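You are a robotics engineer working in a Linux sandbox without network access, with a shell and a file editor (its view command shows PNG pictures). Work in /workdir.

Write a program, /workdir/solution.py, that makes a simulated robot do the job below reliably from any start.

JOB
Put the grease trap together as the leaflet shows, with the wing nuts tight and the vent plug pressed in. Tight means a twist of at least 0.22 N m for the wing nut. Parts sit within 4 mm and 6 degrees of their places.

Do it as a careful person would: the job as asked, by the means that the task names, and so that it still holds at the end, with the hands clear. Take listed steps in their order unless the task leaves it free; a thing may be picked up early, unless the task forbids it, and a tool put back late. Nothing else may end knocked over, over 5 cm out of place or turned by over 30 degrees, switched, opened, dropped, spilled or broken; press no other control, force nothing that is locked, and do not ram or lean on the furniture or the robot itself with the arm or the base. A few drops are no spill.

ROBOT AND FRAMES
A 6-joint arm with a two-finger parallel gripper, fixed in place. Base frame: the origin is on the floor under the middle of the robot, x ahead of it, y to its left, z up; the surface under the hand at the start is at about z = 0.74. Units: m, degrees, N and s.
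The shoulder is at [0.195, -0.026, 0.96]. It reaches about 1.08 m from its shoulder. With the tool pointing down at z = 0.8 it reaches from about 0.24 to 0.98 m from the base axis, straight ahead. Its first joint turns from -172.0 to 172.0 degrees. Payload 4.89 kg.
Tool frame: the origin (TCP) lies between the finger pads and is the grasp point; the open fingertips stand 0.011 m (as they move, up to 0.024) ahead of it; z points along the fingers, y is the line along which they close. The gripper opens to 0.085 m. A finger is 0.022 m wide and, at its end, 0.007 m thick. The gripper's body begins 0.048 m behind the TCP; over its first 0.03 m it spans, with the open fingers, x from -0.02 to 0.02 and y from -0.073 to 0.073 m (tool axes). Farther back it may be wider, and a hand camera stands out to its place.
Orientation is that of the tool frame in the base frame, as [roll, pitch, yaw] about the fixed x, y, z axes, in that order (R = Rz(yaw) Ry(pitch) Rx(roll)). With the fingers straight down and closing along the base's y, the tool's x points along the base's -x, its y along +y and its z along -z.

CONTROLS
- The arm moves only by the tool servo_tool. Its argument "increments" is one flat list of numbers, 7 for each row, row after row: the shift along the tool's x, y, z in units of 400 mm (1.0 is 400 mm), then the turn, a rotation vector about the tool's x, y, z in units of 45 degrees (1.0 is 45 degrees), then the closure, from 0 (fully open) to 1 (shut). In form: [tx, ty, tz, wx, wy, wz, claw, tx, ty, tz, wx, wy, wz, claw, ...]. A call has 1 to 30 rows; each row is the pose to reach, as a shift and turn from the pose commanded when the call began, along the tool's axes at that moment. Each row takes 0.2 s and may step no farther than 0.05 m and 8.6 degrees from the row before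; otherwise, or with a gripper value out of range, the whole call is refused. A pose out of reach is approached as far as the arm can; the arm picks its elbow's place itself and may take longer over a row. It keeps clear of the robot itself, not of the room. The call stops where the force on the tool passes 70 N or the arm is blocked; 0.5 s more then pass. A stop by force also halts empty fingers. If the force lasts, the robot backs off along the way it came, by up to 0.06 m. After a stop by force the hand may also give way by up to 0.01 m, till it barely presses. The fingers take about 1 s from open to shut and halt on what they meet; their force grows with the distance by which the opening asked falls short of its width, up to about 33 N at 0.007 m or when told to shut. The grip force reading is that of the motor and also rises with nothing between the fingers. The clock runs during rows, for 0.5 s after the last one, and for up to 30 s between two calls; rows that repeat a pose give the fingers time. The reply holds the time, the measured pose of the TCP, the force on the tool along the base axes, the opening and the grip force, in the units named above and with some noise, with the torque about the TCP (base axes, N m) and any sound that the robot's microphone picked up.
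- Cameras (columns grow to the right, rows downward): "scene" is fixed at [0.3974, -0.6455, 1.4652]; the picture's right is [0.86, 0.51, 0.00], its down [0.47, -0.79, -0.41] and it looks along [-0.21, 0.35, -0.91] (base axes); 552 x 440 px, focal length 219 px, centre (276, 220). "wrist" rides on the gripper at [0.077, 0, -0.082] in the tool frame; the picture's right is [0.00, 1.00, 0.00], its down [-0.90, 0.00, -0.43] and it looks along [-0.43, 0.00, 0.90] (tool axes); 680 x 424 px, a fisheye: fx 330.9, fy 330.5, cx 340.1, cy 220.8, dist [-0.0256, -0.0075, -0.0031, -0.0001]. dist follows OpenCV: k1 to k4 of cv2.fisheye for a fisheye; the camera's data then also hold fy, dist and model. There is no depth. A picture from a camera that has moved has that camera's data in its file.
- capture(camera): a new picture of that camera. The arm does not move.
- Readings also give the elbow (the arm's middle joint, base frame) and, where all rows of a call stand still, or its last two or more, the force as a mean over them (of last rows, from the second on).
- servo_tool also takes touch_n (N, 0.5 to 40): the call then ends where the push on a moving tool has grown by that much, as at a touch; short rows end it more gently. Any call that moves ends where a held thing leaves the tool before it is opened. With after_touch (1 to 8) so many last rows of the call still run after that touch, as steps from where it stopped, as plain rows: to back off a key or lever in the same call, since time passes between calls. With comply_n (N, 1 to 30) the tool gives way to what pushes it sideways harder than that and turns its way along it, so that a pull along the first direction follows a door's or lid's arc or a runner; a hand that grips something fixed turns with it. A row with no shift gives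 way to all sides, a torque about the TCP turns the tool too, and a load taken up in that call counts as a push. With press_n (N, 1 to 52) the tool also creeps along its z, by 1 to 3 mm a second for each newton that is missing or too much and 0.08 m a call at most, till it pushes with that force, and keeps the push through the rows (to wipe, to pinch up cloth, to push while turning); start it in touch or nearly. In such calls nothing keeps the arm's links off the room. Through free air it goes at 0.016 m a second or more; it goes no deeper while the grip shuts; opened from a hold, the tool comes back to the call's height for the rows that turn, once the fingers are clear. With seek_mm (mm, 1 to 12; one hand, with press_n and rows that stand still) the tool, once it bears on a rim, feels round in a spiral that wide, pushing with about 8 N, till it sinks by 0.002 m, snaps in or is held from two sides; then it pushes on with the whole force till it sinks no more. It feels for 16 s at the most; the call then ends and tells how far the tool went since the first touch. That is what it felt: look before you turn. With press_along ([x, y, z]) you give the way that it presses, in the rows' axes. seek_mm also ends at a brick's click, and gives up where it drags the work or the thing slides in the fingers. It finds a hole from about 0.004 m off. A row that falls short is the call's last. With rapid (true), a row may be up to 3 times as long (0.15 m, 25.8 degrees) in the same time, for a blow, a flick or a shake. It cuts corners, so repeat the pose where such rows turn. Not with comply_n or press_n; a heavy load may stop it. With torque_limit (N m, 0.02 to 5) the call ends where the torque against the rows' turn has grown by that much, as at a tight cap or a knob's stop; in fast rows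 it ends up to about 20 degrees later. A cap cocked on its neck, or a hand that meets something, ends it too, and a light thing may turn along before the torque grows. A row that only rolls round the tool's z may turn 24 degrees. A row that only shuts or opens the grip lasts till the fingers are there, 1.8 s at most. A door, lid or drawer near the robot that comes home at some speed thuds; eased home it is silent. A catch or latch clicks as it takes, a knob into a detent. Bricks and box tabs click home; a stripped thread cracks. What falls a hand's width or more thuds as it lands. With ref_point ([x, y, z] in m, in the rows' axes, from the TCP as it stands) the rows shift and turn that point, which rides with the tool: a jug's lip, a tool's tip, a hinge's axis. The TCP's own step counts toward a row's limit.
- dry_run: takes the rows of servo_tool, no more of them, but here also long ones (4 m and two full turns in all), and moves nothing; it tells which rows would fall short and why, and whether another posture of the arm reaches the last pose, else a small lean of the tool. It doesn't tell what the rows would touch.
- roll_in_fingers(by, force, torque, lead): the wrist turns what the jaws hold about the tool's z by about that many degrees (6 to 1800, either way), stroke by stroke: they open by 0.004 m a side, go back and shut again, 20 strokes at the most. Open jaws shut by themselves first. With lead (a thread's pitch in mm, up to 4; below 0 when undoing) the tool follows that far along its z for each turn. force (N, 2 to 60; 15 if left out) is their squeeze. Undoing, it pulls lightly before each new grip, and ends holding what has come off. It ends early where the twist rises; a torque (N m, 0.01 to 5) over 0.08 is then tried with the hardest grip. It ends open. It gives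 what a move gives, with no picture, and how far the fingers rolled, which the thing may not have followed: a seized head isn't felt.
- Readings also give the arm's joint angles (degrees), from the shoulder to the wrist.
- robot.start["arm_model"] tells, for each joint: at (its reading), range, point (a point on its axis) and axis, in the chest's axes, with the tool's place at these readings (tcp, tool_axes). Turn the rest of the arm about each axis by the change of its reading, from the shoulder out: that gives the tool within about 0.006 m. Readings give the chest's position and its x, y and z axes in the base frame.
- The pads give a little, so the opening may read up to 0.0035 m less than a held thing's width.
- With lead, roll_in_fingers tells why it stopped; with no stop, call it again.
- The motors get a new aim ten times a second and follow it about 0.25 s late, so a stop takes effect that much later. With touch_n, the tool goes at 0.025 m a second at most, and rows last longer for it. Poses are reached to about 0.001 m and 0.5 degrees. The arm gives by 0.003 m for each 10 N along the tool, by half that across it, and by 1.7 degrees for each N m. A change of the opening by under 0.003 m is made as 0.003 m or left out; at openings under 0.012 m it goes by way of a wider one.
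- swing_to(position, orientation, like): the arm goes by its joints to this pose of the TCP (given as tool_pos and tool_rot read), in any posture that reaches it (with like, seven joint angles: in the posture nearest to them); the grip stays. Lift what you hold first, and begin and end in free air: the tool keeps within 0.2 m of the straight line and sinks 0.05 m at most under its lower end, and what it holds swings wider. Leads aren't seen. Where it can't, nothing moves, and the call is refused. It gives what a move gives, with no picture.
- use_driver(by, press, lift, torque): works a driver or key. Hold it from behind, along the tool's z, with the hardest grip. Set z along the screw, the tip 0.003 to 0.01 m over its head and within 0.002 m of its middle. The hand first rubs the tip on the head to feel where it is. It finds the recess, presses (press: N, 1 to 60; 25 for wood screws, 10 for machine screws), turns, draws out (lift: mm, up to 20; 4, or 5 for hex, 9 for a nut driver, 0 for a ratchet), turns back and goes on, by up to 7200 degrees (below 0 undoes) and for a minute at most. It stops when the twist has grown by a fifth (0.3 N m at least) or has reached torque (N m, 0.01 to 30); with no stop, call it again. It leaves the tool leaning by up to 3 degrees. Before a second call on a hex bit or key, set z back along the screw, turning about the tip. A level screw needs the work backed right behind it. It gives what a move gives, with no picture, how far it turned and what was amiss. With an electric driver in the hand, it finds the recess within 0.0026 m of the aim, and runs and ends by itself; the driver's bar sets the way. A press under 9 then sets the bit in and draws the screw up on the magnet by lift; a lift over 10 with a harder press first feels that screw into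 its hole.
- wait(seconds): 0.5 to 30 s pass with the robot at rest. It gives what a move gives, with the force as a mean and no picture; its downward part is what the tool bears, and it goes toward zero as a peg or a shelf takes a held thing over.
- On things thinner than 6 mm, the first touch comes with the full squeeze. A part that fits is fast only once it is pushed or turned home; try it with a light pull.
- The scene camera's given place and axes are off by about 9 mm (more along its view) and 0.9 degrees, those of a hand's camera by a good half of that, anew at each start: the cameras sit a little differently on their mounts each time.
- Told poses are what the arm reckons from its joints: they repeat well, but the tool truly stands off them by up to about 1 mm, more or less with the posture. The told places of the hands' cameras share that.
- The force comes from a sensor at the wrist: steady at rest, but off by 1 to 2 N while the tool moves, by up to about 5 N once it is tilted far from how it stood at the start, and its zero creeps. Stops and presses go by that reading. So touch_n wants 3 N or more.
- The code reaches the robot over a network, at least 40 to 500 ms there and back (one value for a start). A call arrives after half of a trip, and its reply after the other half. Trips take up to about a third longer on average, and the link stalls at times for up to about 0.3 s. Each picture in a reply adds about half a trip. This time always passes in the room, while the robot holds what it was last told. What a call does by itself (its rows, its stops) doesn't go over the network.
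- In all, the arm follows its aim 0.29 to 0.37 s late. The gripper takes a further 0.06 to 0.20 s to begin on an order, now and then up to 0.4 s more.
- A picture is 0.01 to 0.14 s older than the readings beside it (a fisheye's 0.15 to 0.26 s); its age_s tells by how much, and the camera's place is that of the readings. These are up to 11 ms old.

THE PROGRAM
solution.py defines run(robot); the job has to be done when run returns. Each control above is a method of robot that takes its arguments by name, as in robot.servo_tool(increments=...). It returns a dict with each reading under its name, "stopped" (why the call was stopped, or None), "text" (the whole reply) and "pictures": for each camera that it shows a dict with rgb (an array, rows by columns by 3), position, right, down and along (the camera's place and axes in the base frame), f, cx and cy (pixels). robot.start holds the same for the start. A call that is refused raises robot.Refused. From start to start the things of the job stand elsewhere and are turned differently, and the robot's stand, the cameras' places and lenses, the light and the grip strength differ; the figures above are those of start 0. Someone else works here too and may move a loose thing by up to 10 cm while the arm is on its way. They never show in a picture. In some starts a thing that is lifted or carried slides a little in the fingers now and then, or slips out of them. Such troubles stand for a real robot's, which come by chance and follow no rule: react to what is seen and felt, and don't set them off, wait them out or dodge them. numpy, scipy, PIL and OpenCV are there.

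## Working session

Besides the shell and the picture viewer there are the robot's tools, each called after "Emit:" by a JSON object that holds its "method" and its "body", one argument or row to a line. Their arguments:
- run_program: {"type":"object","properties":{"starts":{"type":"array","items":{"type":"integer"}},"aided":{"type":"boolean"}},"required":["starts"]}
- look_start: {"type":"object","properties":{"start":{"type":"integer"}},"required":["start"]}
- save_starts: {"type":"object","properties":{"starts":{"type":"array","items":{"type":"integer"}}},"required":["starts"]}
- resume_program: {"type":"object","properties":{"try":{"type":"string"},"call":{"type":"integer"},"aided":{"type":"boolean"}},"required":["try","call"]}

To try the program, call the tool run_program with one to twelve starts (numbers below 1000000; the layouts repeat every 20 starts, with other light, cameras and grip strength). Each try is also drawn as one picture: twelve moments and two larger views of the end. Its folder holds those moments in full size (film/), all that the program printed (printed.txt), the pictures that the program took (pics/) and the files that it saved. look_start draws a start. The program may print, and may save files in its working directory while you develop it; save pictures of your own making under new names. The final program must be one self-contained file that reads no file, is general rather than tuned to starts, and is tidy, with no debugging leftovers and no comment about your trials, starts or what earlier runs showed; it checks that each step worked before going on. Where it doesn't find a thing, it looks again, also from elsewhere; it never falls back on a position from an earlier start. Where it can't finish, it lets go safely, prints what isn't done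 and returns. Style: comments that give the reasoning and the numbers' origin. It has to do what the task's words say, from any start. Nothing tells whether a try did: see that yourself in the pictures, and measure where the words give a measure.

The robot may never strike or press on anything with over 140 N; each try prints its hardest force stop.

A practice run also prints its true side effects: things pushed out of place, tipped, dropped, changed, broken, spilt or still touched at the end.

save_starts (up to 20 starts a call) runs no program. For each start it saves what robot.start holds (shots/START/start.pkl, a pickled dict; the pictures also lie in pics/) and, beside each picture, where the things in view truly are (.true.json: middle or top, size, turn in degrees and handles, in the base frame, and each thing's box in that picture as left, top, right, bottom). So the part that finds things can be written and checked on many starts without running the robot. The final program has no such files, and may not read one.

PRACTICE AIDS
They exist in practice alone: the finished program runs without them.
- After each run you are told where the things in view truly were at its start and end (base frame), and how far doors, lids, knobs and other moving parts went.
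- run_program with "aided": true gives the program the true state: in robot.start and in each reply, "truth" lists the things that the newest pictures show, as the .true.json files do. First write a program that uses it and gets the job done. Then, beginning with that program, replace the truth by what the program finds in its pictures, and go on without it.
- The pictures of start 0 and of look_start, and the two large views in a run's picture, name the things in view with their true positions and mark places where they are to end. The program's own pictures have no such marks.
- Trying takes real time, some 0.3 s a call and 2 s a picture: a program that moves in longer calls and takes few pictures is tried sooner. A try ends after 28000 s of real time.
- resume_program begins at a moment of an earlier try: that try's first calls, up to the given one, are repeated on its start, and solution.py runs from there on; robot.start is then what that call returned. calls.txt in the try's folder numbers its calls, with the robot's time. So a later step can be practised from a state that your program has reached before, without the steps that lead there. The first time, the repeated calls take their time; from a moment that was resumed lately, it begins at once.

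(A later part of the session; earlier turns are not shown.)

```bash
cd /workdir/dev; cat p3_things.py; cat x8.py; cat dbg.py
```

```text
# ----------------------------------------------------------------------------------------------
# The kit. Sizes are in mm, measured on the parts; each frame has z up and its origin on the top face.
# ----------------------------------------------------------------------------------------------

TABLE = 0.740
TRAY = TABLE + 4 * MM
TRAY_RIM = TABLE + 16 * MM
TIPPED = 20      # a part that leans by more than this doesn't stand on its foot


class Thing:
    """solids: its convex pieces. marks: edges of its top side that show in brightness. paint: its
    colour, if its contour shows by that. period: the turn after which it looks the same (0: round).
    cues: the level outlines to search for, each with its channel."""

    def __init__(self, name, solids, marks=NO_EDGES, paint=None, period=360, cues=None):
        self.name, self.solids, self.marks, self.paint, self.period = name, solids, marks, paint, period
        self.cues = cues or [(marks, "grey")]
        self.corners = np.vstack(solids)
        self.height = -self.corners[:, 2].min()
        self.top = self.corners[:, 2].max()
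        self.size = np.abs(self.corners[:, :2]).max()

    def outlines(self, view, pose):
        found = [(self.marks, "grey")] if len(self.marks.points) else []
        if self.paint:
            found.append((silhouette(view.camera.p, pose, self.solids, min(3 * MM, self.size / 10)), self.paint))
        return found


class Part(Thing):
    """A thing that is put in. The fingers close along its y."""

    def handled(self, width, opening, grip_z, rim, slack=16, push=8, stand=None, leeway=(6, 6, 3, 0, 0, 6),
                doubt=0.6, falls=()):
        """width: what the fingers close on; opening: theirs around it; grip_z: the level of the grip.
        rim: the level, in the tank's frame, at which its foot meets the narrowest place. slack: how far
        from its seat it may seem to be when it is let go. push: the newtons that seat it. stand: its
        origin's height over a tray. leeway: how far off a guess of its pose may be (mm along, degrees
        about its axes). doubt: a fit with less support than this is not the part. falls: the tilts at
        which its shape lets it come to rest once it has tipped over."""
        self.width, self.opening, self.grip_z = width * MM, opening * MM, grip_z * MM
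        self.rim, self.slack = rim * MM, slack * MM
        self.level = TRAY + (self.height if stand is None else stand * MM)
        self.leeway = (*leeway[:5], leeway[5] if self.period else 0)
        self.push, self.doubt = push, doubt
        self.long = max(self.height, self.size) > 40 * MM
        self.inside, self.fallen = Pose(), [Fallen(self, tilt) for tilt in falls]
        return self

    def grasp(self, pitch=0):
        """The tool's pose in the part's frame."""
        return pinch(UP * self.grip_z, self.width, 0, pitch)

    def tipping(self):
        """The tilt at which it falls over, for a centre of mass at 0.6 of its height."""
        foot = self.corners[self.corners[:, 2] == -self.height]
        return np.degrees(np.arctan2(foot[:, 1].max(), 0.6 * (self.height + self.top)))


class Fallen(Thing):
    """A part that has tipped over about its x, on a tray or on the table. inside is its pose in this upright frame."""

    def __init__(self, part, tilt):
        self.inside = Pose(R=turn(x=tilt)) * Pose(UP * (part.height - part.top) / 2)
        solids = [self.inside(solid) for solid in part.solids]
        self.step = min(3 * MM, part.size / 10)
        plan = silhouette(0.4 * UP, Pose(), solids, self.step)
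        plan = Edges(plan.points * [1, 1, 0], unit(plan.along * [1, 1, 0]), -1 if part.paint else 0)
        super().__init__(part.name, solids, paint=part.paint, cues=[(plan, part.paint or "grey")])
        self.level, self.doubt = (TRAY + TABLE) / 2 + self.height, 0.6
        self.leeway = 6, 6, 5, 15, 15 * bool(part.period), 15      # it may be propped on a rim or a peg

    def outlines(self, view, pose):
        contour = silhouette(view.camera.p, pose, self.solids, self.step)
        return [(contour, self.paint) if self.paint else (Edges(contour.points, contour.along, 0), "grey")]


class Held:
    """A part as the hand camera sees it between the fingers. It can only slide in the pads' plane,
    so of its contour only what runs across that plane is telling."""

    def __init__(self, part):
        self.part = part

    def outlines(self, view, pose):
        part = self.part
        if part is LID:      # its ends lie outside the picture
            return part.outlines(view, pose)
        contour = silhouette(view.camera.p, pose, part.solids, min(MM, part.width / 8))
        ends = contour.where(np.abs(contour.along[:, 1]) > 0.6)
        return [(ends, part.paint) if part.paint else (Edges(ends.points, ends.along, 0), "grey"), (part.marks, "grey")]


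def baffle(colour, gaps):
    """gaps: the levels between which the middle of its face is cut out or has holes."""
    top_edge = line(np.array([-53.5, 0, 0]) * MM, np.array([53.5, 0, 0]) * MM, 0, 3 * MM)
    plate = box((-53.5, 53.5), (-1.5, 1.5), (-95, 0))
    part = Part(colour + " baffle", [plate], NO_EDGES, colour, 180, [(top_edge, colour)])
    part.gaps = np.array([(x, 0, z) for x in range(-36, 37, 3) for z in range(*gaps, 2)]) * MM
    return part.handled(3, 20, -14, rim=0, leeway=(6, 6, 1, 2, 0, 6))


def on_edge(quarters):
    """A baffle that stands with so many quarter turns in its own plane: its pose over the middle
    of its foot, and the corner of its top that lies toward x."""
    half_length, half_height = (47.5, 53.5) if quarters % 2 else (53.5, 47.5)
    pose = Pose(UP * half_height * MM, turn(y=90 * quarters)) * Pose(UP * 47.5 * MM)
    return pose, np.array([half_length, 0, 2 * half_height]) * MM


def tube(name, head, bore, head_height, shank, height, paint=None):
    rings = circle(0, 0, 0, head, -1) + circle(0, 0, 0, bore, 1)
    cues = [(rings, "grey")] + ([(circle(0, 0, 0, head, -1), paint)] if paint else [])
    return Part(name, [drum(head, (-head_height, 0)), drum(shank, (-height, -head_height))], rings, paint, 0, cues)


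def wing(side):
    outline = [(5, -9), (15.5, -5), (18, 6), (14, 10), (6, 0)]
    return np.array([(side * x, y, z) for x, z in outline for y in (-1.8, 1.8)]) * MM


def at(x, y, z, yaw=0):
    return upright(np.array([x, y, z]) * MM, yaw)


# The tank's origin is in the middle of the gasket's top, 113 mm over the table; x points to the outlet.
TANK_TOP = TABLE + 113 * MM
STUD_TOP, LID_TOP = 19, 3.5
STUDS = [(138, 48), (-138, -48), (138, -48), (-138, 48)]      # crosswise, so that the lid is drawn down evenly
GASKET = rectangle(131, 64, 0, 1)
WALLS = [box((-152, 152), (56 * s, 72 * s), (-113, 0)) for s in (1, -1)]
WALLS += [box((123 * s, 152 * s), (-72, 72), (-113, 0)) for s in (1, -1)]
WALLS += [box((x - 3, x + 3), (y - 3, y + 3), (0, STUD_TOP)) for x, y in STUDS]
HULL = [box((-126, 126), (-59, 59), (-113, 0)), box((-152, 152), (-72, 72), (-4, 0))]      # its body and its flange
TANK = Thing("tank", WALLS, GASKET, period=180, cues=[(GASKET + rectangle(148, 72, 0, 0, 8), "grey")])
# Only the cup's ring, which is off the middle, tells the empty tank's ends apart.
CUP_RING = Thing("cup ring", WALLS, circle(36, 0, -33.5, 29.5, 0, 48) + circle(36, 0, -33.5, 25.5, 0, 48))

BAFFLES = BLUE, YELLOW, GREEN = baffle("blue", (-90, -69)), baffle("yellow", (-39, -24)), baffle("green", (-91, -76))
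BASKET = Part("strainer basket", [box((-28, 28), (-28, 28), (-90, 0))],
              rectangle(28, 28, 0, -1) + rectangle(26, 26, 0, 1), None, 90,
              [(rectangle(29, 29, 0, -1) + rectangle(25, 25, 0, 1), "grey")])
BASKET.handled(56, 70, -8, rim=-55, doubt=0.7)
CUP = tube("skimming cup", 27.5, 21.3, 20, 23.5, 65, "orange").handled(55, 70, -7, rim=-30, falls=[85])
INLET = tube("inlet pipe", 18, 10.6, 24, 13.5, 54).handled(35, 50, -10, rim=-30, doubt=0.7, falls=[90])
OUTLET = tube("outlet pipe", 18, 10.6, 24, 13.5, 84).handled(35, 50, -10, rim=-30, doubt=0.7, falls=[86])

# The lid's origin is in the middle of its plate; x points to the vent. It may lie aslant on its tray's rails.
VENT = Thing("vent", [drum(11.5, (0, 8))], circle(85, 0, 8, 7.1, 1, 24))
PLATE = rectangle(148, 72, 0, 0, 6)
LID = Part("lid", [box((-148, 148), (-72, 72), (-3, 0)), box((-43, 43), (-8, 8), (20, 31))],
           sum((circle(x, y, 0, 4.1, 1, 10) for x, y in STUDS), PLATE), None, 180,
           [(PLATE + rectangle(43, 8, 29, 1), "grey")])
LID.handled(16, 35, 19, rim=STUD_TOP, slack=4, stand=9, leeway=(6, 6, 5, 4, 4, 4), doubt=0.4)

# Seen from close over the closed tank, the lid's ends are out of the picture, and only the vent fixes it lengthwise.
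CLOSED_TANK = Thing("closed tank", LID.solids, LID.marks + VENT.marks, cues=LID.cues + VENT.cues)
ON_LID = TANK_TOP + LID_TOP * MM

# A nut's origin is on top of its hub, with x along the wings, which rise 10 mm above it. Held by the
# hub, it stays in line with the tool, and once the hub slips the pads drive the wings.
NUT = Part("wing nut", [drum(6.5, (-11, 0), 16), wing(1), wing(-1)], circle(0, 0, 0, 3.3, 1, 14), "brass", 180,
           [(rectangle(18, 3, 0, -1, 2) + circle(0, 0, 0, 6.5, -1, 16), "brass")])
NUT.handled(13, 30, 0, rim=STUD_TOP, slack=3.5, stand=10, leeway=(5, 5, 3, 0, 0, 15), doubt=0.46,
            falls=[50, 90, 117, 140])
PITCH, THREAD = 1 * MM, 7 * MM      # the thread's lead, and the nut's way on it down to the lid
WINGS = 46 * MM                     # the opening at which the fingers swing past the wings
WING_THICKNESS = 3.6 * MM

# The plug is a push fit, and those take 24 N at most.
PLUG = Part("vent plug", [drum(12, (-14, 0)), drum(6.5, (-24, -14))], NO_EDGES, "red", 0,
            [(circle(0, 0, 0, 12, -1), "red")])
PLUG.handled(24, 44, -2, rim=STUD_TOP, slack=3, push=28, stand=26, falls=[60, 90, 180])

# The leaflet's steps 2 to 8, with each part's seat in the tank's frame. Within a step the nearer
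# part on the tray comes first. A nut's seat is where it rests on the start of the thread.
STEPS = [(YELLOW, at(-3, 0, -8.5, 90)), (GREEN, at(75, 0, -8.5, 90)), (BLUE, at(-75, 0, -8.5, 90)),
         (BASKET, at(-39, 0, -13.5)), (CUP, at(36, 0, -13)), (OUTLET, at(102, 0, -9.5)), (INLET, at(-102, 0, -9.5)),
         (LID, at(0, 0, LID_TOP)), *[(NUT, at(x, y, 21)) for x, y in STUDS], (PLUG, at(85, 0, 26))]

# practice only: lets go of each small part once on its way, and lets the program recover
def run(robot):
    rng = np.random.default_rng(int(abs(robot.start['pictures']['wrist']['rgb'].sum()) % 100000))
    job = Job(robot); arm, bench = job.arm, job.bench
    send, carry = arm.send, job.carry
    job.start_nut = job.screw_down = lambda seat: None
    job.tighten = lambda: None
    bench.survey()
    for part, seat in STEPS:
        u = rng.uniform(0.2, 0.4) if rng.random() < 0.5 else rng.uniform(0.4, 1.1)
        def spy(poses, claws=None, **options):
            arm.send = send
            k = min(int(u * (len(poses) - 3)), len(poses) - 4); o = 1 - min(FULL_OPENING, part.width + 6 * MM) / FULL_OPENING
            ps = poses[:k + 4]
            send(ps + ps[-1:] * 2, [1] * k + [o] * 6); send(ps[-1:] * 2, [1, 1])
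            _say('DROP', part.name, '%.2f' % u, _ps(bench.tank.inverse() * poses[k] * job.held))
            return 'the held thing left the tool'
        def armed(*a):
            job.carry = carry; arm.send = spy; carry(*a)
        if part not in BAFFLES and part is not LID: job.carry = armed
        try:
            job.install(part, seat); _say('DONE', part.name)
        except Trouble as e:
            if job.part: _say('FAILED held', part.name, e); break
            seen = {}
            for a in (0.03, 0.2, 0), (0.03, -0.2, 0), (0.03, 0, 90):
                bench.look_over(*a)
                for t in _spy.truth or []:
                    if part.name in t['name']: seen[tuple(t['centre'])] = (_ps(bench.tank.inverse() * Pose(t['centre']))[:22], t['centre'], t['tilt'])
            _say('FAILED', part.name, e, list(seen.values()))
            if part is LID or part in BAFFLES: break
    job.finish()


import pickle as _pickle, time as _time
class _Spy:
    def __init__(s, robot):
        s.r = robot; s.start = robot.start; s.Refused = robot.Refused; s.n = 0; s.f = open('log.pkl', 'wb'); s.t = open('calls.log', 'w')
        _pickle.dump(('start', {}, robot.start), s.f); s.truth = robot.start.get('truth'); s.t0 = _time.time()
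    def __getattr__(s, name):
        def call(**kw):
            try: d = getattr(s.r, name)(**kw)
            except s.Refused as e:
                s.t.write(f'REFUSED {name} {kw} {e}\n'); s.t.flush(); raise
            s.n += 1
            if d.get('truth'): s.truth = d['truth']
            _pickle.dump((name, kw, d), s.f); s.f.flush()
            opts = {k: (v if k != 'press_along' else '') for k, v in kw.items() if k != 'increments'}
            skip = ('clock', 'tool_pos', 'tool_rot', 'ft_force', 'moment', 'gripper_width', 'gripper_force', 'joint angles', 'elbow', 'chest', 'joints allow', 'taken', 'mean force')
            extra = [l.replace('the force on the tool changed by as much as was asked; the commanded pose now lies on the row\'s line, as far along as the tool got', 'TOUCH') for l in d['text'].split('\n') if not l.startswith(skip)]
            if 'tool_pos' in d:
                s.t.write(f"{s.n} t{d['clock']} r{len(kw.get('increments', []))//7} {opts or ''} p{d['tool_pos']} {d['tool_rot']} F{d.get('mean force', d['ft_force'])} M{d['moment'][2]} w{d['gripper_width']} g{d['gripper_force']} j{d['joint angles'][-1]} {' | '.join(extra)}\n")
            else: s.t.write(f"{s.n} {name} {opts['camera'] if name == 'capture' else ''} real{_time.time() - s.t0:.0f} {' | '.join(extra)}\n")
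            s.t.flush()
            return d
        return call
def _say(*a):
    _spy.t.write('# ' + ' '.join(str(x) for x in a).replace('np.float64', '').replace('np.float32', '') + '\n'); _spy.t.flush()
def _ps(P): return '[%.1f %.1f %.1f | %.2f %.2f %.2f]' % (*(P.p * 1000), *Rotation.from_matrix(P.R).as_euler('xyz', degrees=True))
def _truth(part, pose):
    ts = [t for t in _spy.truth or [] if part.name in t['name']]
    if ts:
        c = pose([0, 0, (part.top - part.height) / 2])
        t = min(ts, key=lambda t: np.linalg.norm(t['centre'] - c))
        _say('   truth-est', ((t['centre'] - c) @ pose.R * 1000).round(0), 'yaw %.0f' % wrap(t['yaw'] - pose.yaw, 90) if part.period else '', 'tilt', t['tilt'], 'est tilt %.0f' % pose.tilt)
_run = run
def run(robot):
    global _spy
    _spy = _Spy(robot)
    _run(_spy)
```

```bash
cd /workdir/dev; cat p1_geom.py; cat p2b_search.py
```

```text
"""Puts the grease trap together in the leaflet's order: baffles, basket, cup, pipes, lid, wing nuts, vent plug.

Things are found by fitting models of their edges to the hand camera's pictures, after that camera's mount
has been corrected on the tank. Each part is measured again just before it is gripped, and once more in the
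hand, together with the tank, just before it goes in. It is lowered by touch, and its height in its seat is
felt with the fingertips. A wing nut is turned till the wrist reads enough twist. After a slip or a miss,
the part is looked for anew and the step is taken up again.

Units are metres, degrees and newtons, unless a comment or the factor MM says otherwise.
"""

import copy
from itertools import combinations, product

import cv2
import numpy as np
from scipy.fft import fft2, ifft2, next_fast_len
from scipy.ndimage import map_coordinates
from scipy.optimize import least_squares
from scipy.spatial.transform import Rotation

MM = 0.001
UP = np.array([0.0, 0.0, 1.0])


# ----------------------------------------------------------------------------------------------
# Poses and shapes
# ----------------------------------------------------------------------------------------------

def turn(x=0.0, y=0.0, z=0.0):
    """Rotation matrix from degrees about the fixed x, y and z axes, in that order."""
    return Rotation.from_euler("xyz", [x, y, z], degrees=True).as_matrix()


def spin(vector):
    """Rotation matrix from a rotation vector in radians."""
    return cv2.Rodrigues(np.asarray(vector, float))[0]


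def spin_of(matrix):
    return Rotation.from_matrix(matrix).as_rotvec()


def wrap(angle, period=360.0):
    return (angle + period / 2) % period - period / 2


def unit(vector):
    return vector / (np.linalg.norm(vector, axis=-1, keepdims=True) + 1e-12)


class Pose:
    """A place and an orientation. a * b chains two poses; pose(points) maps points out of it."""

    def __init__(self, p=(0, 0, 0), R=None):
        self.p = np.array(p, float)
        self.R = np.eye(3) if R is None else np.array(R, float)

    def __call__(self, points):
        return np.asarray(points, float) @ self.R.T + self.p

    def __mul__(self, other):
        return Pose(self(other.p), self.R @ other.R)

    def inverse(self):
        return Pose(-self.p @ self.R, self.R.T)

    def shifted(self, by):
        return Pose(self.p + by, self.R)

    def raised(self, by):
        return self.shifted(UP * by)

    def turned(self, degrees):
        """Turned about its own z."""
        return Pose(self.p, self.R @ turn(z=degrees))

    def at_height(self, z):
        return Pose([self.p[0], self.p[1], z], self.R)

    @property
    def yaw(self):
        return np.degrees(np.arctan2(self.R[1, 0], self.R[0, 0]))

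    @property
    def tilt(self):
        return np.degrees(np.arccos(np.clip(self.R[2, 2], -1, 1)))


def upright(p, yaw=0.0):
    return Pose(p, turn(z=yaw))


def box(x, y, z):
    """Corners of a box, from (low, high) in mm along each axis."""
    return np.array([(a, b, c) for a in x for b in y for c in z], float) * MM


def drum(radius, z, sides=24):
    """Corners of an upright cylinder, from its radius and (low, high) in mm."""
    a = np.arange(sides) * 2 * np.pi / sides
    return np.array([(radius * np.cos(t), radius * np.sin(t), h) for h in z for t in a]) * MM


class Edges:
    """Points along edges, with their directions. Outlines run counter-clockwise seen from above;
    sign is +1 where the outside is the brighter side, -1 where it is darker, 0 where it may be either."""

    def __init__(self, points, along, sign):
        self.points, self.along = np.reshape(points, (-1, 3)), np.reshape(along, (-1, 3))
        self.sign = np.broadcast_to(sign, len(self.points)).astype(float)

    def __add__(self, other):
        return Edges(np.vstack([self.points, other.points]), np.vstack([self.along, other.along]),
                     np.r_[self.sign, other.sign])

    def where(self, keep):
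        return Edges(self.points[keep], self.along[keep], self.sign[keep])


NO_EDGES = Edges([], [], 0)


def line(a, b, sign, step):
    count = max(1, int(round(np.linalg.norm(b - a) / step)))
    share = (np.arange(count) + 0.5) / count
    return Edges(a + share[:, None] * (b - a), np.tile(unit(b - a), (count, 1)), sign)


def rectangle(half_x, half_y, z, sign, step=4):
    corners = np.array([(half_x, -half_y, z), (half_x, half_y, z), (-half_x, half_y, z), (-half_x, -half_y, z)]) * MM
    return sum((line(corners[i - 1], corners[i], sign, step * MM) for i in range(4)), NO_EDGES)


def circle(x, y, z, radius, sign, count=32):
    a = np.arange(count) * 2 * np.pi / count
    points = np.c_[x + radius * np.cos(a), y + radius * np.sin(a), np.full(count, z)] * MM
    return Edges(points, np.c_[-np.sin(a), np.cos(a), 0 * a], sign)


def blocked(eye, points, boxes, margin):
    """Whether the sight line from eye to each point passes through one of the axis-parallel boxes."""
    ray = points - eye
    ray = np.where(np.abs(ray) < 1e-9, 1e-9, ray)
    hit = np.zeros(len(points), bool)
    for corners in boxes:
        a, b = (corners.min(0) - margin - eye) / ray, (corners.max(0) + margin - eye) / ray
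        enter, leave = np.minimum(a, b).max(1), np.maximum(a, b).min(1)
        hit |= (enter < leave) & (enter < 1) & (leave > 0)
    return hit


# ----------------------------------------------------------------------------------------------
# The hand and the arm's reach
# ----------------------------------------------------------------------------------------------

FULL_OPENING = 0.085
HAND_CAMERA = np.array([0.077, 0.0, -0.082])       # place and axis in the tool frame, from the data sheet
CAMERA_AXIS = np.array([-0.43, 0.0, 0.903])
FINGERS_DOWN = np.diag([-1.0, 1.0, -1.0])


def hand_rotation(yaw, pitch=0.0):
    """Fingers down, with the hand camera looking toward yaw; at a pitch of -25 it looks straight down."""
    return turn(y=-pitch, z=yaw) @ FINGERS_DOWN


def hand_yaw(R):
    return np.degrees(np.arctan2(-R[0, 1], R[1, 1]))


def finger_reach(opening):
    """How far the fingertips stand ahead of the TCP. They swing on 57 mm links, which gives
    the data sheet's 11 mm when open and 24 mm when shut."""
    return np.sqrt(0.0572 ** 2 - (opening / 2 - 0.0049) ** 2) - 0.0328


def pinch(point, width, yaw, pitch):
    """The tool's pose for a grip of that width on the point, which comes to lie 7 mm up the pads."""
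    R = hand_rotation(yaw, pitch)
    return Pose(point - R[:, 2] * (finger_reach(width) - 7 * MM), R)


def finger_boxes(opening):
    """Pads, finger backs and knuckles as boxes in the tool frame."""
    y, tip = opening / 2 / MM, finger_reach(opening) / MM
    one = [box((-11, 11), (y, y + 7.5), (tip - 38, tip)),
           box((-8, 8), (y + 7, y + 13), (tip - 38, tip - 16)),
           box((-19, 19), (y - 1, y + 18), (tip - 62, tip - 37)),
           box((-14, 14), (y + 10, y + 33), (tip - 62, tip - 30)),
           box((-20, 20), (min(y - 1, 12), max(y + 33, 65)), (-100, -36 - 0.1 * y))]
    return one + [corners * [1, -1, 1] for corners in one]


def hand_points(opening):
    """Points along the hand's outer edges, 6 mm apart: fingers, round body, the block on its back, camera."""
    points = [drum(39, np.arange(-150, -60, 10))]
    block, camera = box((-60, -30), (-22, 22), (-120, -70)), box((30, 104), (-25, 25), (-125, -66))
    for corners in finger_boxes(opening) + [block, camera]:
        points.append(corners)
        points += [line(a, b, 0, 6 * MM).points for a, b in combinations(corners, 2) if (a != b).sum() == 1]
    return np.vstack(points)


def gap(points, pose, corners):
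    """The least distance from the points to the block under a thing's top (negative inside it)."""
    local = pose.inverse()(points)
    out = np.maximum(local - corners.max(0), (corners.min(0) - local) * [1, 1, 0] - UP)
    return (np.linalg.norm(np.maximum(out, 0), axis=1) + np.minimum(out.max(1), 0)).min()


# The arm, from its model: the first joint's axis at shoulder height, the wrist's offsets and,
# a little short of the 0.817 m of the straight arm, the farthest that the wrist is asked to go.
SHOULDER = np.array([0.06, 0.0, 0.96])
WRIST_BACK, WRIST_SIDE, WRIST_OUT = 0.242, 0.134, 0.100
WRIST_GIRTH = 0.065      # how far the housings stand out around the wrist's joints
STRETCH = 0.803
WRIST_RANGE = 168      # the last joint stops at 175 degrees


def wrist_joints(hand):
    """For a pose of the tool: the places of the wrist's three bends, from the hand inward, and the arm's heading."""
    first = hand([0, 0, -WRIST_BACK])
    x, y, _ = first - SHOULDER
    heading = np.arctan2(y, x) - np.arcsin(min(1.0, WRIST_SIDE / np.hypot(x, y)))
    left = np.array([-np.sin(heading), np.cos(heading), 0])
    second = first - WRIST_OUT * unit(np.cross(hand.R[:, 2], left))
    return np.array([first, second, second - WRIST_SIDE * left]), np.degrees(heading)


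def posture(hand):
    """For a pose of the tool: how far the arm is stretched, its heading, and the last joint's angle."""
    (first, second, third), heading = wrist_joints(hand)
    x, y, _ = (first - second) @ hand.R
    return np.linalg.norm(third - SHOULDER), heading, np.degrees(np.arctan2(y, -x))


def wrist_angle(hand):
    return posture(hand)[2]


def within_reach(hand):
    """The pose, drawn in toward the robot as far as need be."""
    for _ in range(3):
        stretch, heading, _ = posture(hand)
        hand = hand.shifted(turn(z=heading) @ [min(0.0, STRETCH - stretch), 0, 0])
    return hand


def viewpoint(target, distance, yaw, pitch):
    """A pose from which the hand camera looks at the target, with the yaw eased off the wrist's stop."""
    for _ in range(2):
        R = hand_rotation(yaw, pitch)
        hand = Pose(target - R @ (HAND_CAMERA + distance * CAMERA_AXIS), R)
        angle = wrist_angle(hand)
        yaw += angle - np.clip(angle, 5 - WRIST_RANGE, WRIST_RANGE - 5)
    return hand


def edge_field(views, grid, z, channel, power):
    """The direction in which a channel rises, as complex numbers on a level grid, averaged over the
    views. Only what truly lies at that level falls on the same cell in all of them. With power 2
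    the angle is doubled, which makes a step up and a step down count alike."""
    points = np.dstack([grid, np.full(grid.shape[:2], z)])
    total, count = 0, 0
    for view in views:
        pixels = view.project(points).astype(np.float32)
        image = cv2.GaussianBlur(cv2.remap(view.channel(channel), pixels, None, cv2.INTER_LINEAR), (0, 0), 0.8)
        slope = (cv2.Sobel(image, -1, 1, 0) + 1j * cv2.Sobel(image, -1, 0, 1)) / 8
        seen = view.shows(points[::3, ::3].reshape(-1, 3), 5 * MM).reshape(points[::3, ::3].shape[:2])
        seen = cv2.resize(seen.astype(np.float32), slope.shape, interpolation=cv2.INTER_LINEAR) > 0.99
        total, count = total + seen * (slope / (np.abs(slope) + 2.5)) ** power, count + seen
    return (total / np.maximum(count, min(2, len(views)))).astype(np.complex64)


def candidates(views, thing, middle, span, most):
    """The upright poses, within span of middle and at its level, whose cues match the views best."""
    size = np.abs(thing.corners[:, :2]).max()
    cell = np.clip(size / 12, 1.5 * MM, 3 * MM)
    n = next_fast_len(int(2 * (span + size) / cell))
    steps = (np.arange(n) - n // 2) * cell
    grid = np.dstack(np.meshgrid(steps, steps)) + middle[:2]
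    groups = []
    for edges, channel in thing.cues:
        for z, power in {(p[2], 1 if s else 2) for p, s in zip(edges.points, edges.sign)}:
            part = edges.where((edges.points[:, 2] == z) & ((edges.sign == 0) == (power == 2)))
            outward = (part.along[:, 1] - 1j * part.along[:, 0]) * np.where(part.sign, part.sign, 1)
            field = fft2(edge_field(views, grid, middle[2] + z, channel, power))
            groups.append((field, (part.points[:, 0] + 1j * part.points[:, 1]) / cell, outward, power))
    best, best_yaw = np.full((n, n), -np.inf), np.zeros((n, n))
    for yaw in np.arange(0, max(thing.period, 1), np.degrees(1.5 * cell / size)):
        turned, spectrum = np.exp(1j * np.radians(yaw)), 0
        for field, places, outward, power in groups:
            kernel = np.zeros((n, n), np.complex64)
            at = np.round(places * turned)
            np.add.at(kernel, (at.imag.astype(int), at.real.astype(int)), (outward * turned) ** power)
            spectrum = spectrum + field * np.conj(fft2(kernel))
        score = ifft2(spectrum).real / sum(len(group[1]) for group in groups)
        best_yaw[score > best] = yaw
        best = np.maximum(best, score)
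    best[np.linalg.norm(grid - middle[:2], axis=2) > span] = 0
    found = []
    while len(found) < most and best.max() > 0.15:
        peak = np.unravel_index(best.argmax(), best.shape)
        found.append(upright([*grid[peak], middle[2]], best_yaw[peak]))
        best[np.linalg.norm(grid - grid[peak], axis=2) < max(0.5 * size, 15 * MM)] = 0
    return found
```

```bash
cd /workdir; tail -n 25 runs/028_start241/calls.log | cut -c1-330
```

```text
366 t1046.3 r15  p[0.4364, -0.5242, 0.9334] [-179.8, 0.2, 99.6] F[0.81, -0.44, -0.4] M0.02 w0.0187 g0.0 j14.1 heard: thud
367 t1048.0 r2  p[0.4364, -0.5241, 0.9334] [-179.8, 0.2, 99.6] F[1.0, -0.5, -0.5] M0.02 w0.0 g21.9 j14.2 
# DROP wing nut 0.34 [14.5 -138.0 63.0 | -0.00 -0.01 123.73]
# TROUBLE the arm was stopped: the held thing left the tool
368 t1049.9 r2  p[0.4364, -0.5241, 0.9334] [-179.8, 0.2, 99.6] F[0.93, -0.43, -0.4] M0.02 w0.0299 g0.0 j14.2 
369 t1052.4 r8  p[0.4366, -0.524, 0.9997] [-179.8, 0.2, 99.6] F[0.6, -0.1, -0.2] M0.0 w0.0299 g0.0 j14.2 
# plan wing nut cost 113.1 tilt 30 j6 -165
370 t1058.0 r17  p[0.4687, -0.5201, 0.9634] [-180.0, -25.0, -170.3] F[0.04, -1.99, 0.59] M-0.08 w0.0848 g0.0 j-62.8 
371 capture wrist real1143 
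# matches wing nut [('[359.7 -447.2 753.5 | 0.00 0.00 142.46]', (0.86), 74), ('[515.3 -474.4 750.6 | 70.52 4.77 46.86]', (0.87), 60), ('[516.5 -474.0 745.9 | 89.04 -0.36 49.22]', (0.85), 60), ('[516.6 -473.7 745.7 | 99.04 0.74 47.99]', (0.85), 61), ('[524.2 -458.9 747.9 | 112.89 2.17 -134.08]', (0.42), 60), ('[515.7 -474.0 749.3
372 t1063.2 r17  p[0.5091, -0.4372, 0.9088] [-179.9, -0.1, 99.7] F[0.89, -1.15, -0.24] M0.03 w0.0848 g0.0 j23.7 
373 capture wrist real1149 
# matches wing nut [('[511.9 -466.5 749.9 | 0.00 0.00 -2.47]', (0.4), 149), ('[461.3 -418.2 756.2 | 0.00 0.00 43.87]', (0.82), 154), ('[515.1 -474.9 751.5 | 69.64 2.53 48.69]', (0.79), 120), ('[513.8 -462.2 750.9 | 38.27 2.62 -15.83]', (0.42), 116), ('[515.2 -475.1 750.8 | 94.56 -2.49 49.61]', (0.87), 120), ('[515.3 -475.0 751.0
# aside cost 26.9  [515.2 -475.1 750.8 | 94.56 -2.49 49.61] [517.3 -476.9 769.0 | 180.00 10.00 -40.39] [0.0 0.0 0.0 | -180.00 -60.00 -30.00] tilt after 25
#    truth-est [-0.  0.  0.] yaw -3 tilt 90 est tilt 95
374 t1075.1 r28  p[0.517, -0.4767, 1.0] [-180.0, 10.2, -40.4] F[0.56, -1.17, 0.21] M-0.01 w0.052 g0.1 j163.8 
375 t1082.0 r30 {'touch_n': 5} p[0.517, -0.4767, 0.9124] [-180.0, 10.2, -40.4] F[1.3, -1.5, 0.1] M0.01 w0.052 g0.1 j163.8 
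376 t1089.0 r30 {'touch_n': 5} p[0.5172, -0.4771, 0.8243] [-180.0, 10.2, -40.4] F[0.4, -1.2, 0.2] M0.01 w0.052 g0.0 j163.8 
377 t1091.7 r9 {'touch_n': 5} p[0.5174, -0.4772, 0.7987] [-180.0, 10.2, -40.4] F[0.6, -1.2, 0.2] M0.01 w0.052 g0.1 j163.8 
378 t1093.3 r3  p[0.5174, -0.4772, 0.7987] [-180.0, 10.2, -40.4] F[0.65, -1.17, 0.32] M0.02 w0.052 g0.1 j163.8 
379 t1096.4 r11 {'touch_n': 5} p[0.5173, -0.4775, 0.7687] [-180.0, 10.2, -40.4] F[1.0, -0.7, -0.2] M0.03 w0.052 g0.0 j163.8 
380 t1098.1 r2  p[0.5173, -0.4775, 0.7688] [-180.0, 10.2, -40.4] F[1.06, -0.68, 0.02] M0.02 w0.0359 g26.4 j163.8 
381 t1101.2 r11  p[0.517, -0.4772, 0.799] [-180.0, 10.2, -40.4] F[0.98, -1.13, -0.37] M-0.01 w0.0359 g27.1 j163.8 
382 t1106.0 r25  p[0.1554, -0.6588, 0.9998] [-178.8, -46.5, -32.6] F[0.4, 2.1, -1.0] M-0.16 w0.0359 g26.9 j108.0 out of reach, approached as far as the arm can: row 19 (row 19: the arm would meet the robot's body; short by 0.038 m and 5.0 degrees)
REFUSED servo_tool {'increments': [-0.08561098212360951, 0.2024794664153018, -0.09233885332800285, 0.01821978221265207, 0.27482714148117837, -0.034668369701376225, 1.0, -0.09112926402379373, 0.20258032473819326, -0.08730370205814686, 0.01821978221265207, 0.27482714148117837, -0.034668369701376225, 1.0, -0.0966475459239785, 0.202
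```

```bash
cd /workdir; grep -h -o 'out of reach.*' runs/0*/calls.log | sed 's/[0-9][0-9.]*/N/g' | sort | uniq -c | sort -rn | head; grep 'robot.s body' runs/0*/calls.log | cut -c1-260 | head -20; grep -l dry_run runs/*/calls.log dev/*.py | head; ls dev | head -100
```

```text
      7 out of reach, approached as far as the arm can: row N (row N: the arm would meet the robot's body; short by N m and N degrees)
      4 out of reach, approached as far as the arm can: row N (row N: joint N at its end (N is at the shoulder); short by N m and N degrees)
runs/026_start120/calls.log:1 t4.1 r20  p[-0.2035, -0.7475, 1.0941] [180.0, 0.1, 180.0] F[-0.1, 0.2, -0.1] M0.0 w0.0851 g0.0 j-119.2 out of reach, approached as far as the arm can: row 1 (row 1: the arm would meet the robot's body; short by 0.017 m and 2.0 deg
runs/026_start120/calls.log:3 t7.7 r23  p[-0.204, -0.7474, 1.1497] [-178.2, 2.9, 147.8] F[0.1, 0.3, 0.2] M-0.01 w0.0851 g0.0 j-87.8 out of reach, approached as far as the arm can: row 9 (row 9: the arm would meet the robot's body; short by 0.0 m and 9.0 degree
runs/026_start120/calls.log:6 t12.1 r20  p[-0.204, -0.7474, 1.1497] [-178.2, 2.9, 147.8] F[0.2, 0.4, 0.4] M-0.01 w0.0851 g0.0 j-87.8 out of reach, approached as far as the arm can: row 1 (row 1: the arm would meet the robot's body; short by 0.019 m and 1.0 deg
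runs/026_start120/calls.log:8 t14.3 r29  p[-0.204, -0.7474, 1.1497] [-178.2, 2.9, 147.4] F[0.1, 0.7, 0.3] M-0.01 w0.0851 g0.1 j-87.3 out of reach, approached as far as the arm can: row 2 (row 2: the arm would meet the robot's body; short by 0.0 m and 3.0 degre
runs/026_start120/calls.log:11 t18.5 r20  p[-0.204, -0.7474, 1.1497] [-178.2, 2.9, 147.3] F[0.2, 0.4, 0.3] M-0.01 w0.0851 g0.0 j-87.3 out of reach, approached as far as the arm can: row 1 (row 1: the arm would meet the robot's body; short by 0.019 m and 2.0 de
runs/026_start120/calls.log:13 t20.6 r30  p[-0.2038, -0.7473, 1.1505] [-178.1, 2.9, 146.8] F[0.3, 0.2, -0.2] M-0.02 w0.0851 g0.0 j-86.8 out of reach, approached as far as the arm can: row 2 (row 2: the arm would meet the robot's body; short by 0.0 m and 3.0 de
runs/028_start241/calls.log:382 t1106.0 r25  p[0.1554, -0.6588, 0.9998] [-178.8, -46.5, -32.6] F[0.4, 2.1, -1.0] M-0.16 w0.0359 g26.9 j108.0 out of reach, approached as far as the arm can: row 19 (row 19: the arm would meet the robot's body; short by 0.038 m a
dev/e2.py
G10.pkl
build.sh
cl.py
dbg.py
e.py
e1.py
e10.py
e2.py
e3.py
e4.py
e5.py
e6.py
e7.py
e8.py
e9.py
ed.py
ev.sh
explib.py
fell.pkl
fellposes.pkl
final.sh
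hd.py
lg.py
m0.txt
m1.txt
mock.py
mounts.pkl
moved.py
old
ov.py
p1_geom.py
p2_view.py
p2b_search.py
p3_things.py
p4_arm.py
p5_find.py
p6_job.py
shots.py
show.py
strip.py
t1.py
t10.py
t11.py
t12.py
t13.py
t14.py
t15.py
t16.py
t17.py
t18.py
t19.py
t2.py
t20.py
t21.py
t22.py
t23.py
t24.py
t25.py
t26.py
t27.py
t28.py
t29.py
t3.py
t30.py
t31.py
t32.py
t33.py
t33h.py
t34.py
t35.py
t36.py
t37.py
t38.py
t39.py
t4.py
t40.py
t41.py
t42.py
t43.py
t44.py
t45.py
t46.py
t47.py
t48.py
t49.py
t5.py
t50.py
t51.py
t6.py
t7.py
t8.py
t9.py
unused.py
vis.py
x1.py
x2.py
x3.py
x4.py
x5.py
x6.py
```

```bash
cd /workdir/dev; cat p2_view.py; cat lg.py zm.py; cat build.sh final.sh
```

```text
# ----------------------------------------------------------------------------------------------
# Pictures
# ----------------------------------------------------------------------------------------------

# Middle hue and half width of each paint, in degrees, after white balance.
HUES = {"red": (0, 11), "orange": (21, 11), "yellow": (44, 12), "brass": (43, 16), "green": (138, 35),
        "blue": (219, 20)}


class View:
    """One picture with its camera. mount is the hand camera's correction (shift and rotation vector
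    in its own axes); all of that camera's views share the one array."""

    def __init__(self, picture, mount=None, tool=None, opening=FULL_OPENING):
        self.picture, self.tool = picture, tool
        self.screens = {"fingers": (tool, finger_boxes(opening))} if tool else {}
        self.mount = np.zeros(6) if mount is None else mount
        u, _, vt = np.linalg.svd(np.stack([picture["right"], picture["down"], picture["along"]], 1))
        self.told = Pose(picture["position"], u @ vt)
        self.fisheye = picture.get("model") == "fisheye"
        self.focal = np.array([picture["f"], picture.get("fy", picture["f"])])
        self.centre = np.array([picture["cx"], picture["cy"]]) - 0.5
        self.size = np.array(picture["rgb"].shape[1::-1])
        self.channels = {}

    @property
    def camera(self):
        return self.told * Pose(self.mount[:3], spin(self.mount[3:]))

    def bend(self, angle):
        k, a2 = self.picture["dist"], angle * angle
        return angle * (1 + a2 * (k[0] + a2 * (k[1] + a2 * (k[2] + a2 * k[3]))))

    def project(self, points):
        q = self.camera.inverse()(points)
        if self.fisheye:
            r = np.hypot(q[..., 0], q[..., 1]) + 1e-12
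            scale = self.bend(np.minimum(np.arctan2(r, q[..., 2]), 1.5)) / r
        else:
            scale = 1 / np.maximum(q[..., 2], 1e-3)
        return q[..., :2] * scale[..., None] * self.focal + self.centre

    def shows(self, points, margin=1.5 * MM):
        """Whether points lie in the picture (the fisheye's is a disc) and aren't behind a screen."""
        pixels = self.project(points)
        inside = ((pixels > 3) & (pixels < self.size - 4)).all(1)
        if self.fisheye:
            inside &= np.linalg.norm(pixels - self.centre, axis=1) < 0.47 * self.size[0]
        for pose, boxes in self.screens.values():
            back = pose.inverse()
            inside &= ~blocked(back(self.camera.p), back(points), boxes, margin)
        return inside

    def behind(self, **screens):
        """This view, less what lies behind these screens. Each is a pose and some boxes in its frame."""
        view = copy.copy(self)
        view.screens = {**self.screens, **screens}
        return view

    def balanced(self):
        """The picture without its colour cast. Most of the room is grey, so the median tint is the cast."""
        if "rgb" not in self.channels:
            rgb = cv2.GaussianBlur(self.picture["rgb"].astype(np.float32), (0, 0), 0.7)
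            mid = rgb[(rgb.min(2) > 35) & (rgb.max(2) < 235)]
            tint = np.median(mid / mid.mean(1, keepdims=True), 0) if len(mid) > 100 else np.ones(3)
            self.channels["rgb"] = (rgb / tint).astype(np.float32)
        return self.channels["rgb"]

    def channel(self, name):
        """The brightness for "grey"; for a paint's name, how strongly each pixel is coloured with it.
        That strength mixes linearly in the blur, so its steepest step lies on the true contour."""
        if name not in self.channels:
            if name == "grey":
                image = cv2.GaussianBlur(self.picture["rgb"].astype(np.float32).mean(2), (0, 0), 0.6)
            else:
                hue, saturation, value = cv2.split(cv2.cvtColor(self.balanced(), cv2.COLOR_RGB2HSV))
                middle, width = HUES[name]
                near = np.clip((1.5 * width - np.abs(wrap(hue - middle))) / (0.5 * width), 0, 1)
                image = near * saturation * value
            self.channels[name] = image.astype(np.float32)
        return self.channels[name]

    def sample(self, image, points):
        return map_coordinates(image, self.project(points).T[::-1], order=1)


def silhouette(eye, pose, solids, step):
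    """The outer contour of a union of convex solids as it is seen from eye, in the thing's own frame."""
    eye = pose.inverse()(eye)
    ahead = unit(np.vstack(solids).mean(0) - eye)
    right = unit(np.cross(ahead, np.eye(3)[np.argmin(np.abs(ahead))]))
    frame = np.stack([right, np.cross(right, ahead)], 1)

    def flat(points):
        return ((points - eye) @ frame / np.maximum((points - eye) @ ahead, 1e-3)[:, None] * 1000).astype(np.float32)

    orders = [cv2.convexHull(flat(s), returnPoints=False)[:, 0] for s in solids]
    hulls = [flat(s)[order] for s, order in zip(solids, orders)]
    contour = NO_EDGES
    for i, (solid, order) in enumerate(zip(solids, orders)):
        edges = sum((line(solid[a], solid[b], -1, step) for a, b in zip(np.roll(order, 1), order)), NO_EDGES)
        for j, hull in enumerate(hulls):
            if j != i:
                edges = edges.where([cv2.pointPolygonTest(hull, (float(u), float(v)), True) < -2
                                     for u, v in flat(edges.points)])
        contour += edges
    return contour


class Trace:
    """A model's edges in one view, each matched with the steepest step within reach pixels across it."""

    def __init__(self, view, pose, edges, channel, reach):
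        self.view = view
        edges = edges.where(view.shows(pose(edges.points)))
        self.edges = edges
        points = pose(edges.points)
        at = view.project(points)
        along = unit(view.project(points + 1e-4 * edges.along @ pose.R.T) - at)
        self.across = np.c_[-along[:, 1], along[:, 0]]
        offsets = np.arange(-reach - 1, reach + 1.01, 0.5)
        grid = (at[:, None, None] + offsets[None, :, None, None] * self.across[:, None, None]
                + np.array([-1, 0, 1])[None, None, :, None] * along[:, None, None])
        profile = map_coordinates(view.channel(channel), [grid[..., 1], grid[..., 0]], order=1, mode="nearest").mean(2)
        slope, offsets = profile[:, 2:] - profile[:, :-2], offsets[1:-1]
        slope = np.where(edges.sign[:, None] == 0, np.abs(slope), slope * edges.sign[:, None])
        peak = np.zeros_like(slope)
        peak[:, 1:-1] = (slope[:, 1:-1] >= slope[:, :-2]) & (slope[:, 1:-1] > slope[:, 2:])
        # The root and the fall-off let a fair step near the model win over a glaring one farther off.
        merit = peak * np.sqrt(np.maximum(slope, 0)) * (1 - 0.5 * (offsets / (reach + 1)) ** 2)
        k, i = np.clip(merit.argmax(1), 1, len(offsets) - 2), np.arange(len(at))
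        before, top, after = slope[i, k - 1], slope[i, k], slope[i, k + 1]
        shift = np.clip(0.25 * (before - after) / np.minimum(before - 2 * top + after, -1e-6), -0.5, 0.5)
        self.found = at + (offsets[k] + shift)[:, None] * self.across
        self.weight = np.clip((top - 2.0) / 4.0, 0, 1) * peak[i, k]      # steps under 2 grey levels are grain

    def misses(self, pose):
        return ((self.view.project(pose(self.edges.points)) - self.found) * self.across).sum(1)


class Fit:
    """A fitted pose. support is the share of the visible edge points that lie on an edge of the picture."""

    def __init__(self, pose, agree):
        self.pose, self.count, self.support = pose, len(agree), agree.sum() / max(len(agree), 1)


def fit_edges(views, thing, pose, leeway, reaches, calibrate=False):
    """Moves a thing's model till its edges lie on those in the pictures (robust Gauss-Newton).
    leeway: how far it may be off along and about its own x, y, z (mm, degrees). reaches: the search
    width in pixels of each round. With calibrate, the hand camera's mount is fitted as well."""
    mount = views[0].mount
    start = mount.copy()
    # The seventh unknown is the blur's bias: it moves every edge toward its dark side by part of a pixel.
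    scale = np.r_[np.array(leeway[:3]) * MM, np.radians(leeway[3:]), 0.3]
    if calibrate:
        scale = np.r_[scale, [8 * MM] * 3, [np.radians(0.9)] * 3]      # the data sheet's mount errors
    free = np.flatnonzero(scale)
    x = np.zeros(len(scale))

    def placed(x):
        if calibrate:
            mount[:] = x[7:] * scale[7:] + start
        return pose * Pose(x[:3] * scale[:3], spin(x[3:6] * scale[3:6]))

    def misses(x):
        now = placed(x)
        return np.concatenate([t.misses(now) + t.edges.sign * x[6] * -scale[6] for t in traces])

    for reach in reaches:
        now = placed(x)
        traces = [Trace(view, now, edges, channel, reach) for view in views
                  for edges, channel in thing.outlines(view, now)]
        weight = np.concatenate([t.weight for t in traces])
        for _ in range(4):
            miss = misses(x)
            slopes = np.stack([(misses(x + 1e-3 * np.eye(len(x))[k]) - miss) / 1e-3 for k in free], 1)
            # Neighbouring points share their errors, so each counts as if it were good to 1 pixel only.
            w = weight / (1 + (miss / max(0.5, reach / 4)) ** 2)
            x[free] -= np.linalg.solve(slopes.T * w @ slopes + np.eye(len(free)), slopes.T * w @ miss + x[free])
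    return Fit(placed(x), (np.abs(misses(x)) < 1.0) & (weight > 0.2))
import pickle,glob,sys
sys.path.insert(0,'/workdir'); sys.path.insert(0,'/workdir/dev')
def readlog(run):
    d=sorted(glob.glob(f"/workdir/runs/{run}*"))[0] if not str(run).startswith('/') else run
    out=[]
    with open(d+'/log.pkl','rb') as f:
        while True:
            try: out.append(pickle.load(f))
            except EOFError: return out
def logview(S,log,n,mount):
    k=n
    while 'tool_pos' not in log[k][2]: k-=1
    r=log[k][2]
    return S.View(log[n][2]['pictures']['wrist'],mount,S.Pose(r['tool_pos'],S.turn(*r['tool_rot'])),r['gripper_width'])
if __name__=='__main__':
    import cv2
    from show import mosaic
    log=readlog(sys.argv[1]); cols=int(sys.argv[2]); sc=float(sys.argv[3]); ims=[]
    for n in map(int,sys.argv[4:]):
        im=list(log[n][2]['pictures'].values())[-1]['rgb'][:,:,::-1].copy(); im=cv2.resize(im,None,fx=sc,fy=sc,interpolation=cv2.INTER_CUBIC if sc>1 else cv2.INTER_AREA)
        cv2.putText(im,str(n),(5,20),0,0.7,(0,255,255),2); ims.append(im)
    cv2.imwrite('/workdir/v/a.png',mosaic(ims,cols))
# zm.py cols half scale RUN:n:x,y,z ...  zoomed crops around a world point
import sys,re; sys.path.insert(0,'/workdir')
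import numpy as np, cv2
from lg import *
import solution as S
from show import mosaic
num=lambda s:[float(x) for x in re.findall(r'-?\d+\.?\d*(?:e-?\d+)?',s)]
_c={}
def load(run):
    if run not in _c:
        d=sorted(glob.glob(f"/workdir/runs/{run}*"))[0]; L=open(d+'/calls.log').read().split('\n')
        t=num([l for l in L if l.startswith('# tank [')][-1]); tank=S.upright(np.array(t[:3])/1e3,t[5])
        f=num([l for l in L if l.startswith('# facing cup')][-1])
        _c[run]=readlog(d),np.array(t[-6:]),tank.turned(180*(f[1]>f[0])),L
    return _c[run]
def view(run,n):
    log,mount,_,_=load(run); return logview(S,log,n,mount)
if __name__=='__main__':
    cols,h,sc=int(sys.argv[1]),int(sys.argv[2]),float(sys.argv[3]); ims=[]
    for a in sys.argv[4:]:
        run,ns,p=a.split(':')
        for n in ns.split(','):
            v=view(run,int(n)); u=v.project(np.array([num(p)])/1e3)[0].round().astype(int)
            im=cv2.copyMakeBorder(v.picture['rgb'][:,:,::-1].copy(),400,400,400,400,0)[u[1]+400-h:u[1]+400+h,u[0]+400-h:u[0]+400+h]
            im=cv2.resize(im,None,fx=sc,fy=sc,interpolation=cv2.INTER_CUBIC); cv2.putText(im,run[-3:]+' '+n,(5,15),0,0.5,(0,255,255),1); ims.append(im)
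    cv2.imwrite('/workdir/v/a.png',mosaic(ims,cols))
#!/bin/bash
cd /workdir/dev; cat p1_geom.py p2_view.py p2b_search.py p3_things.py p4_arm.py p5_find.py p6_job.py $1 dbg.py > ../solution.py; python3 -m py_compile ../solution.py; python3 -m pyflakes ../solution.py 2>/dev/null
#!/bin/bash
cd /workdir/dev; cat p1_geom.py p2_view.py p2b_search.py p3_things.py p4_arm.py p5_find.py p6_job.py | grep -v '#DBG' > ${1:-../solution.py}; python3 -m py_compile ${1:-../solution.py}; python3 -m pyflakes ${1:-../solution.py} 2>/dev/null
awk 'length>120 {print FNR": "length}' ${1:-../solution.py}; grep -n '_say\|_truth\|_spy\|_ps(' ${1:-../solution.py}; wc -l ${1:-../solution.py}
```

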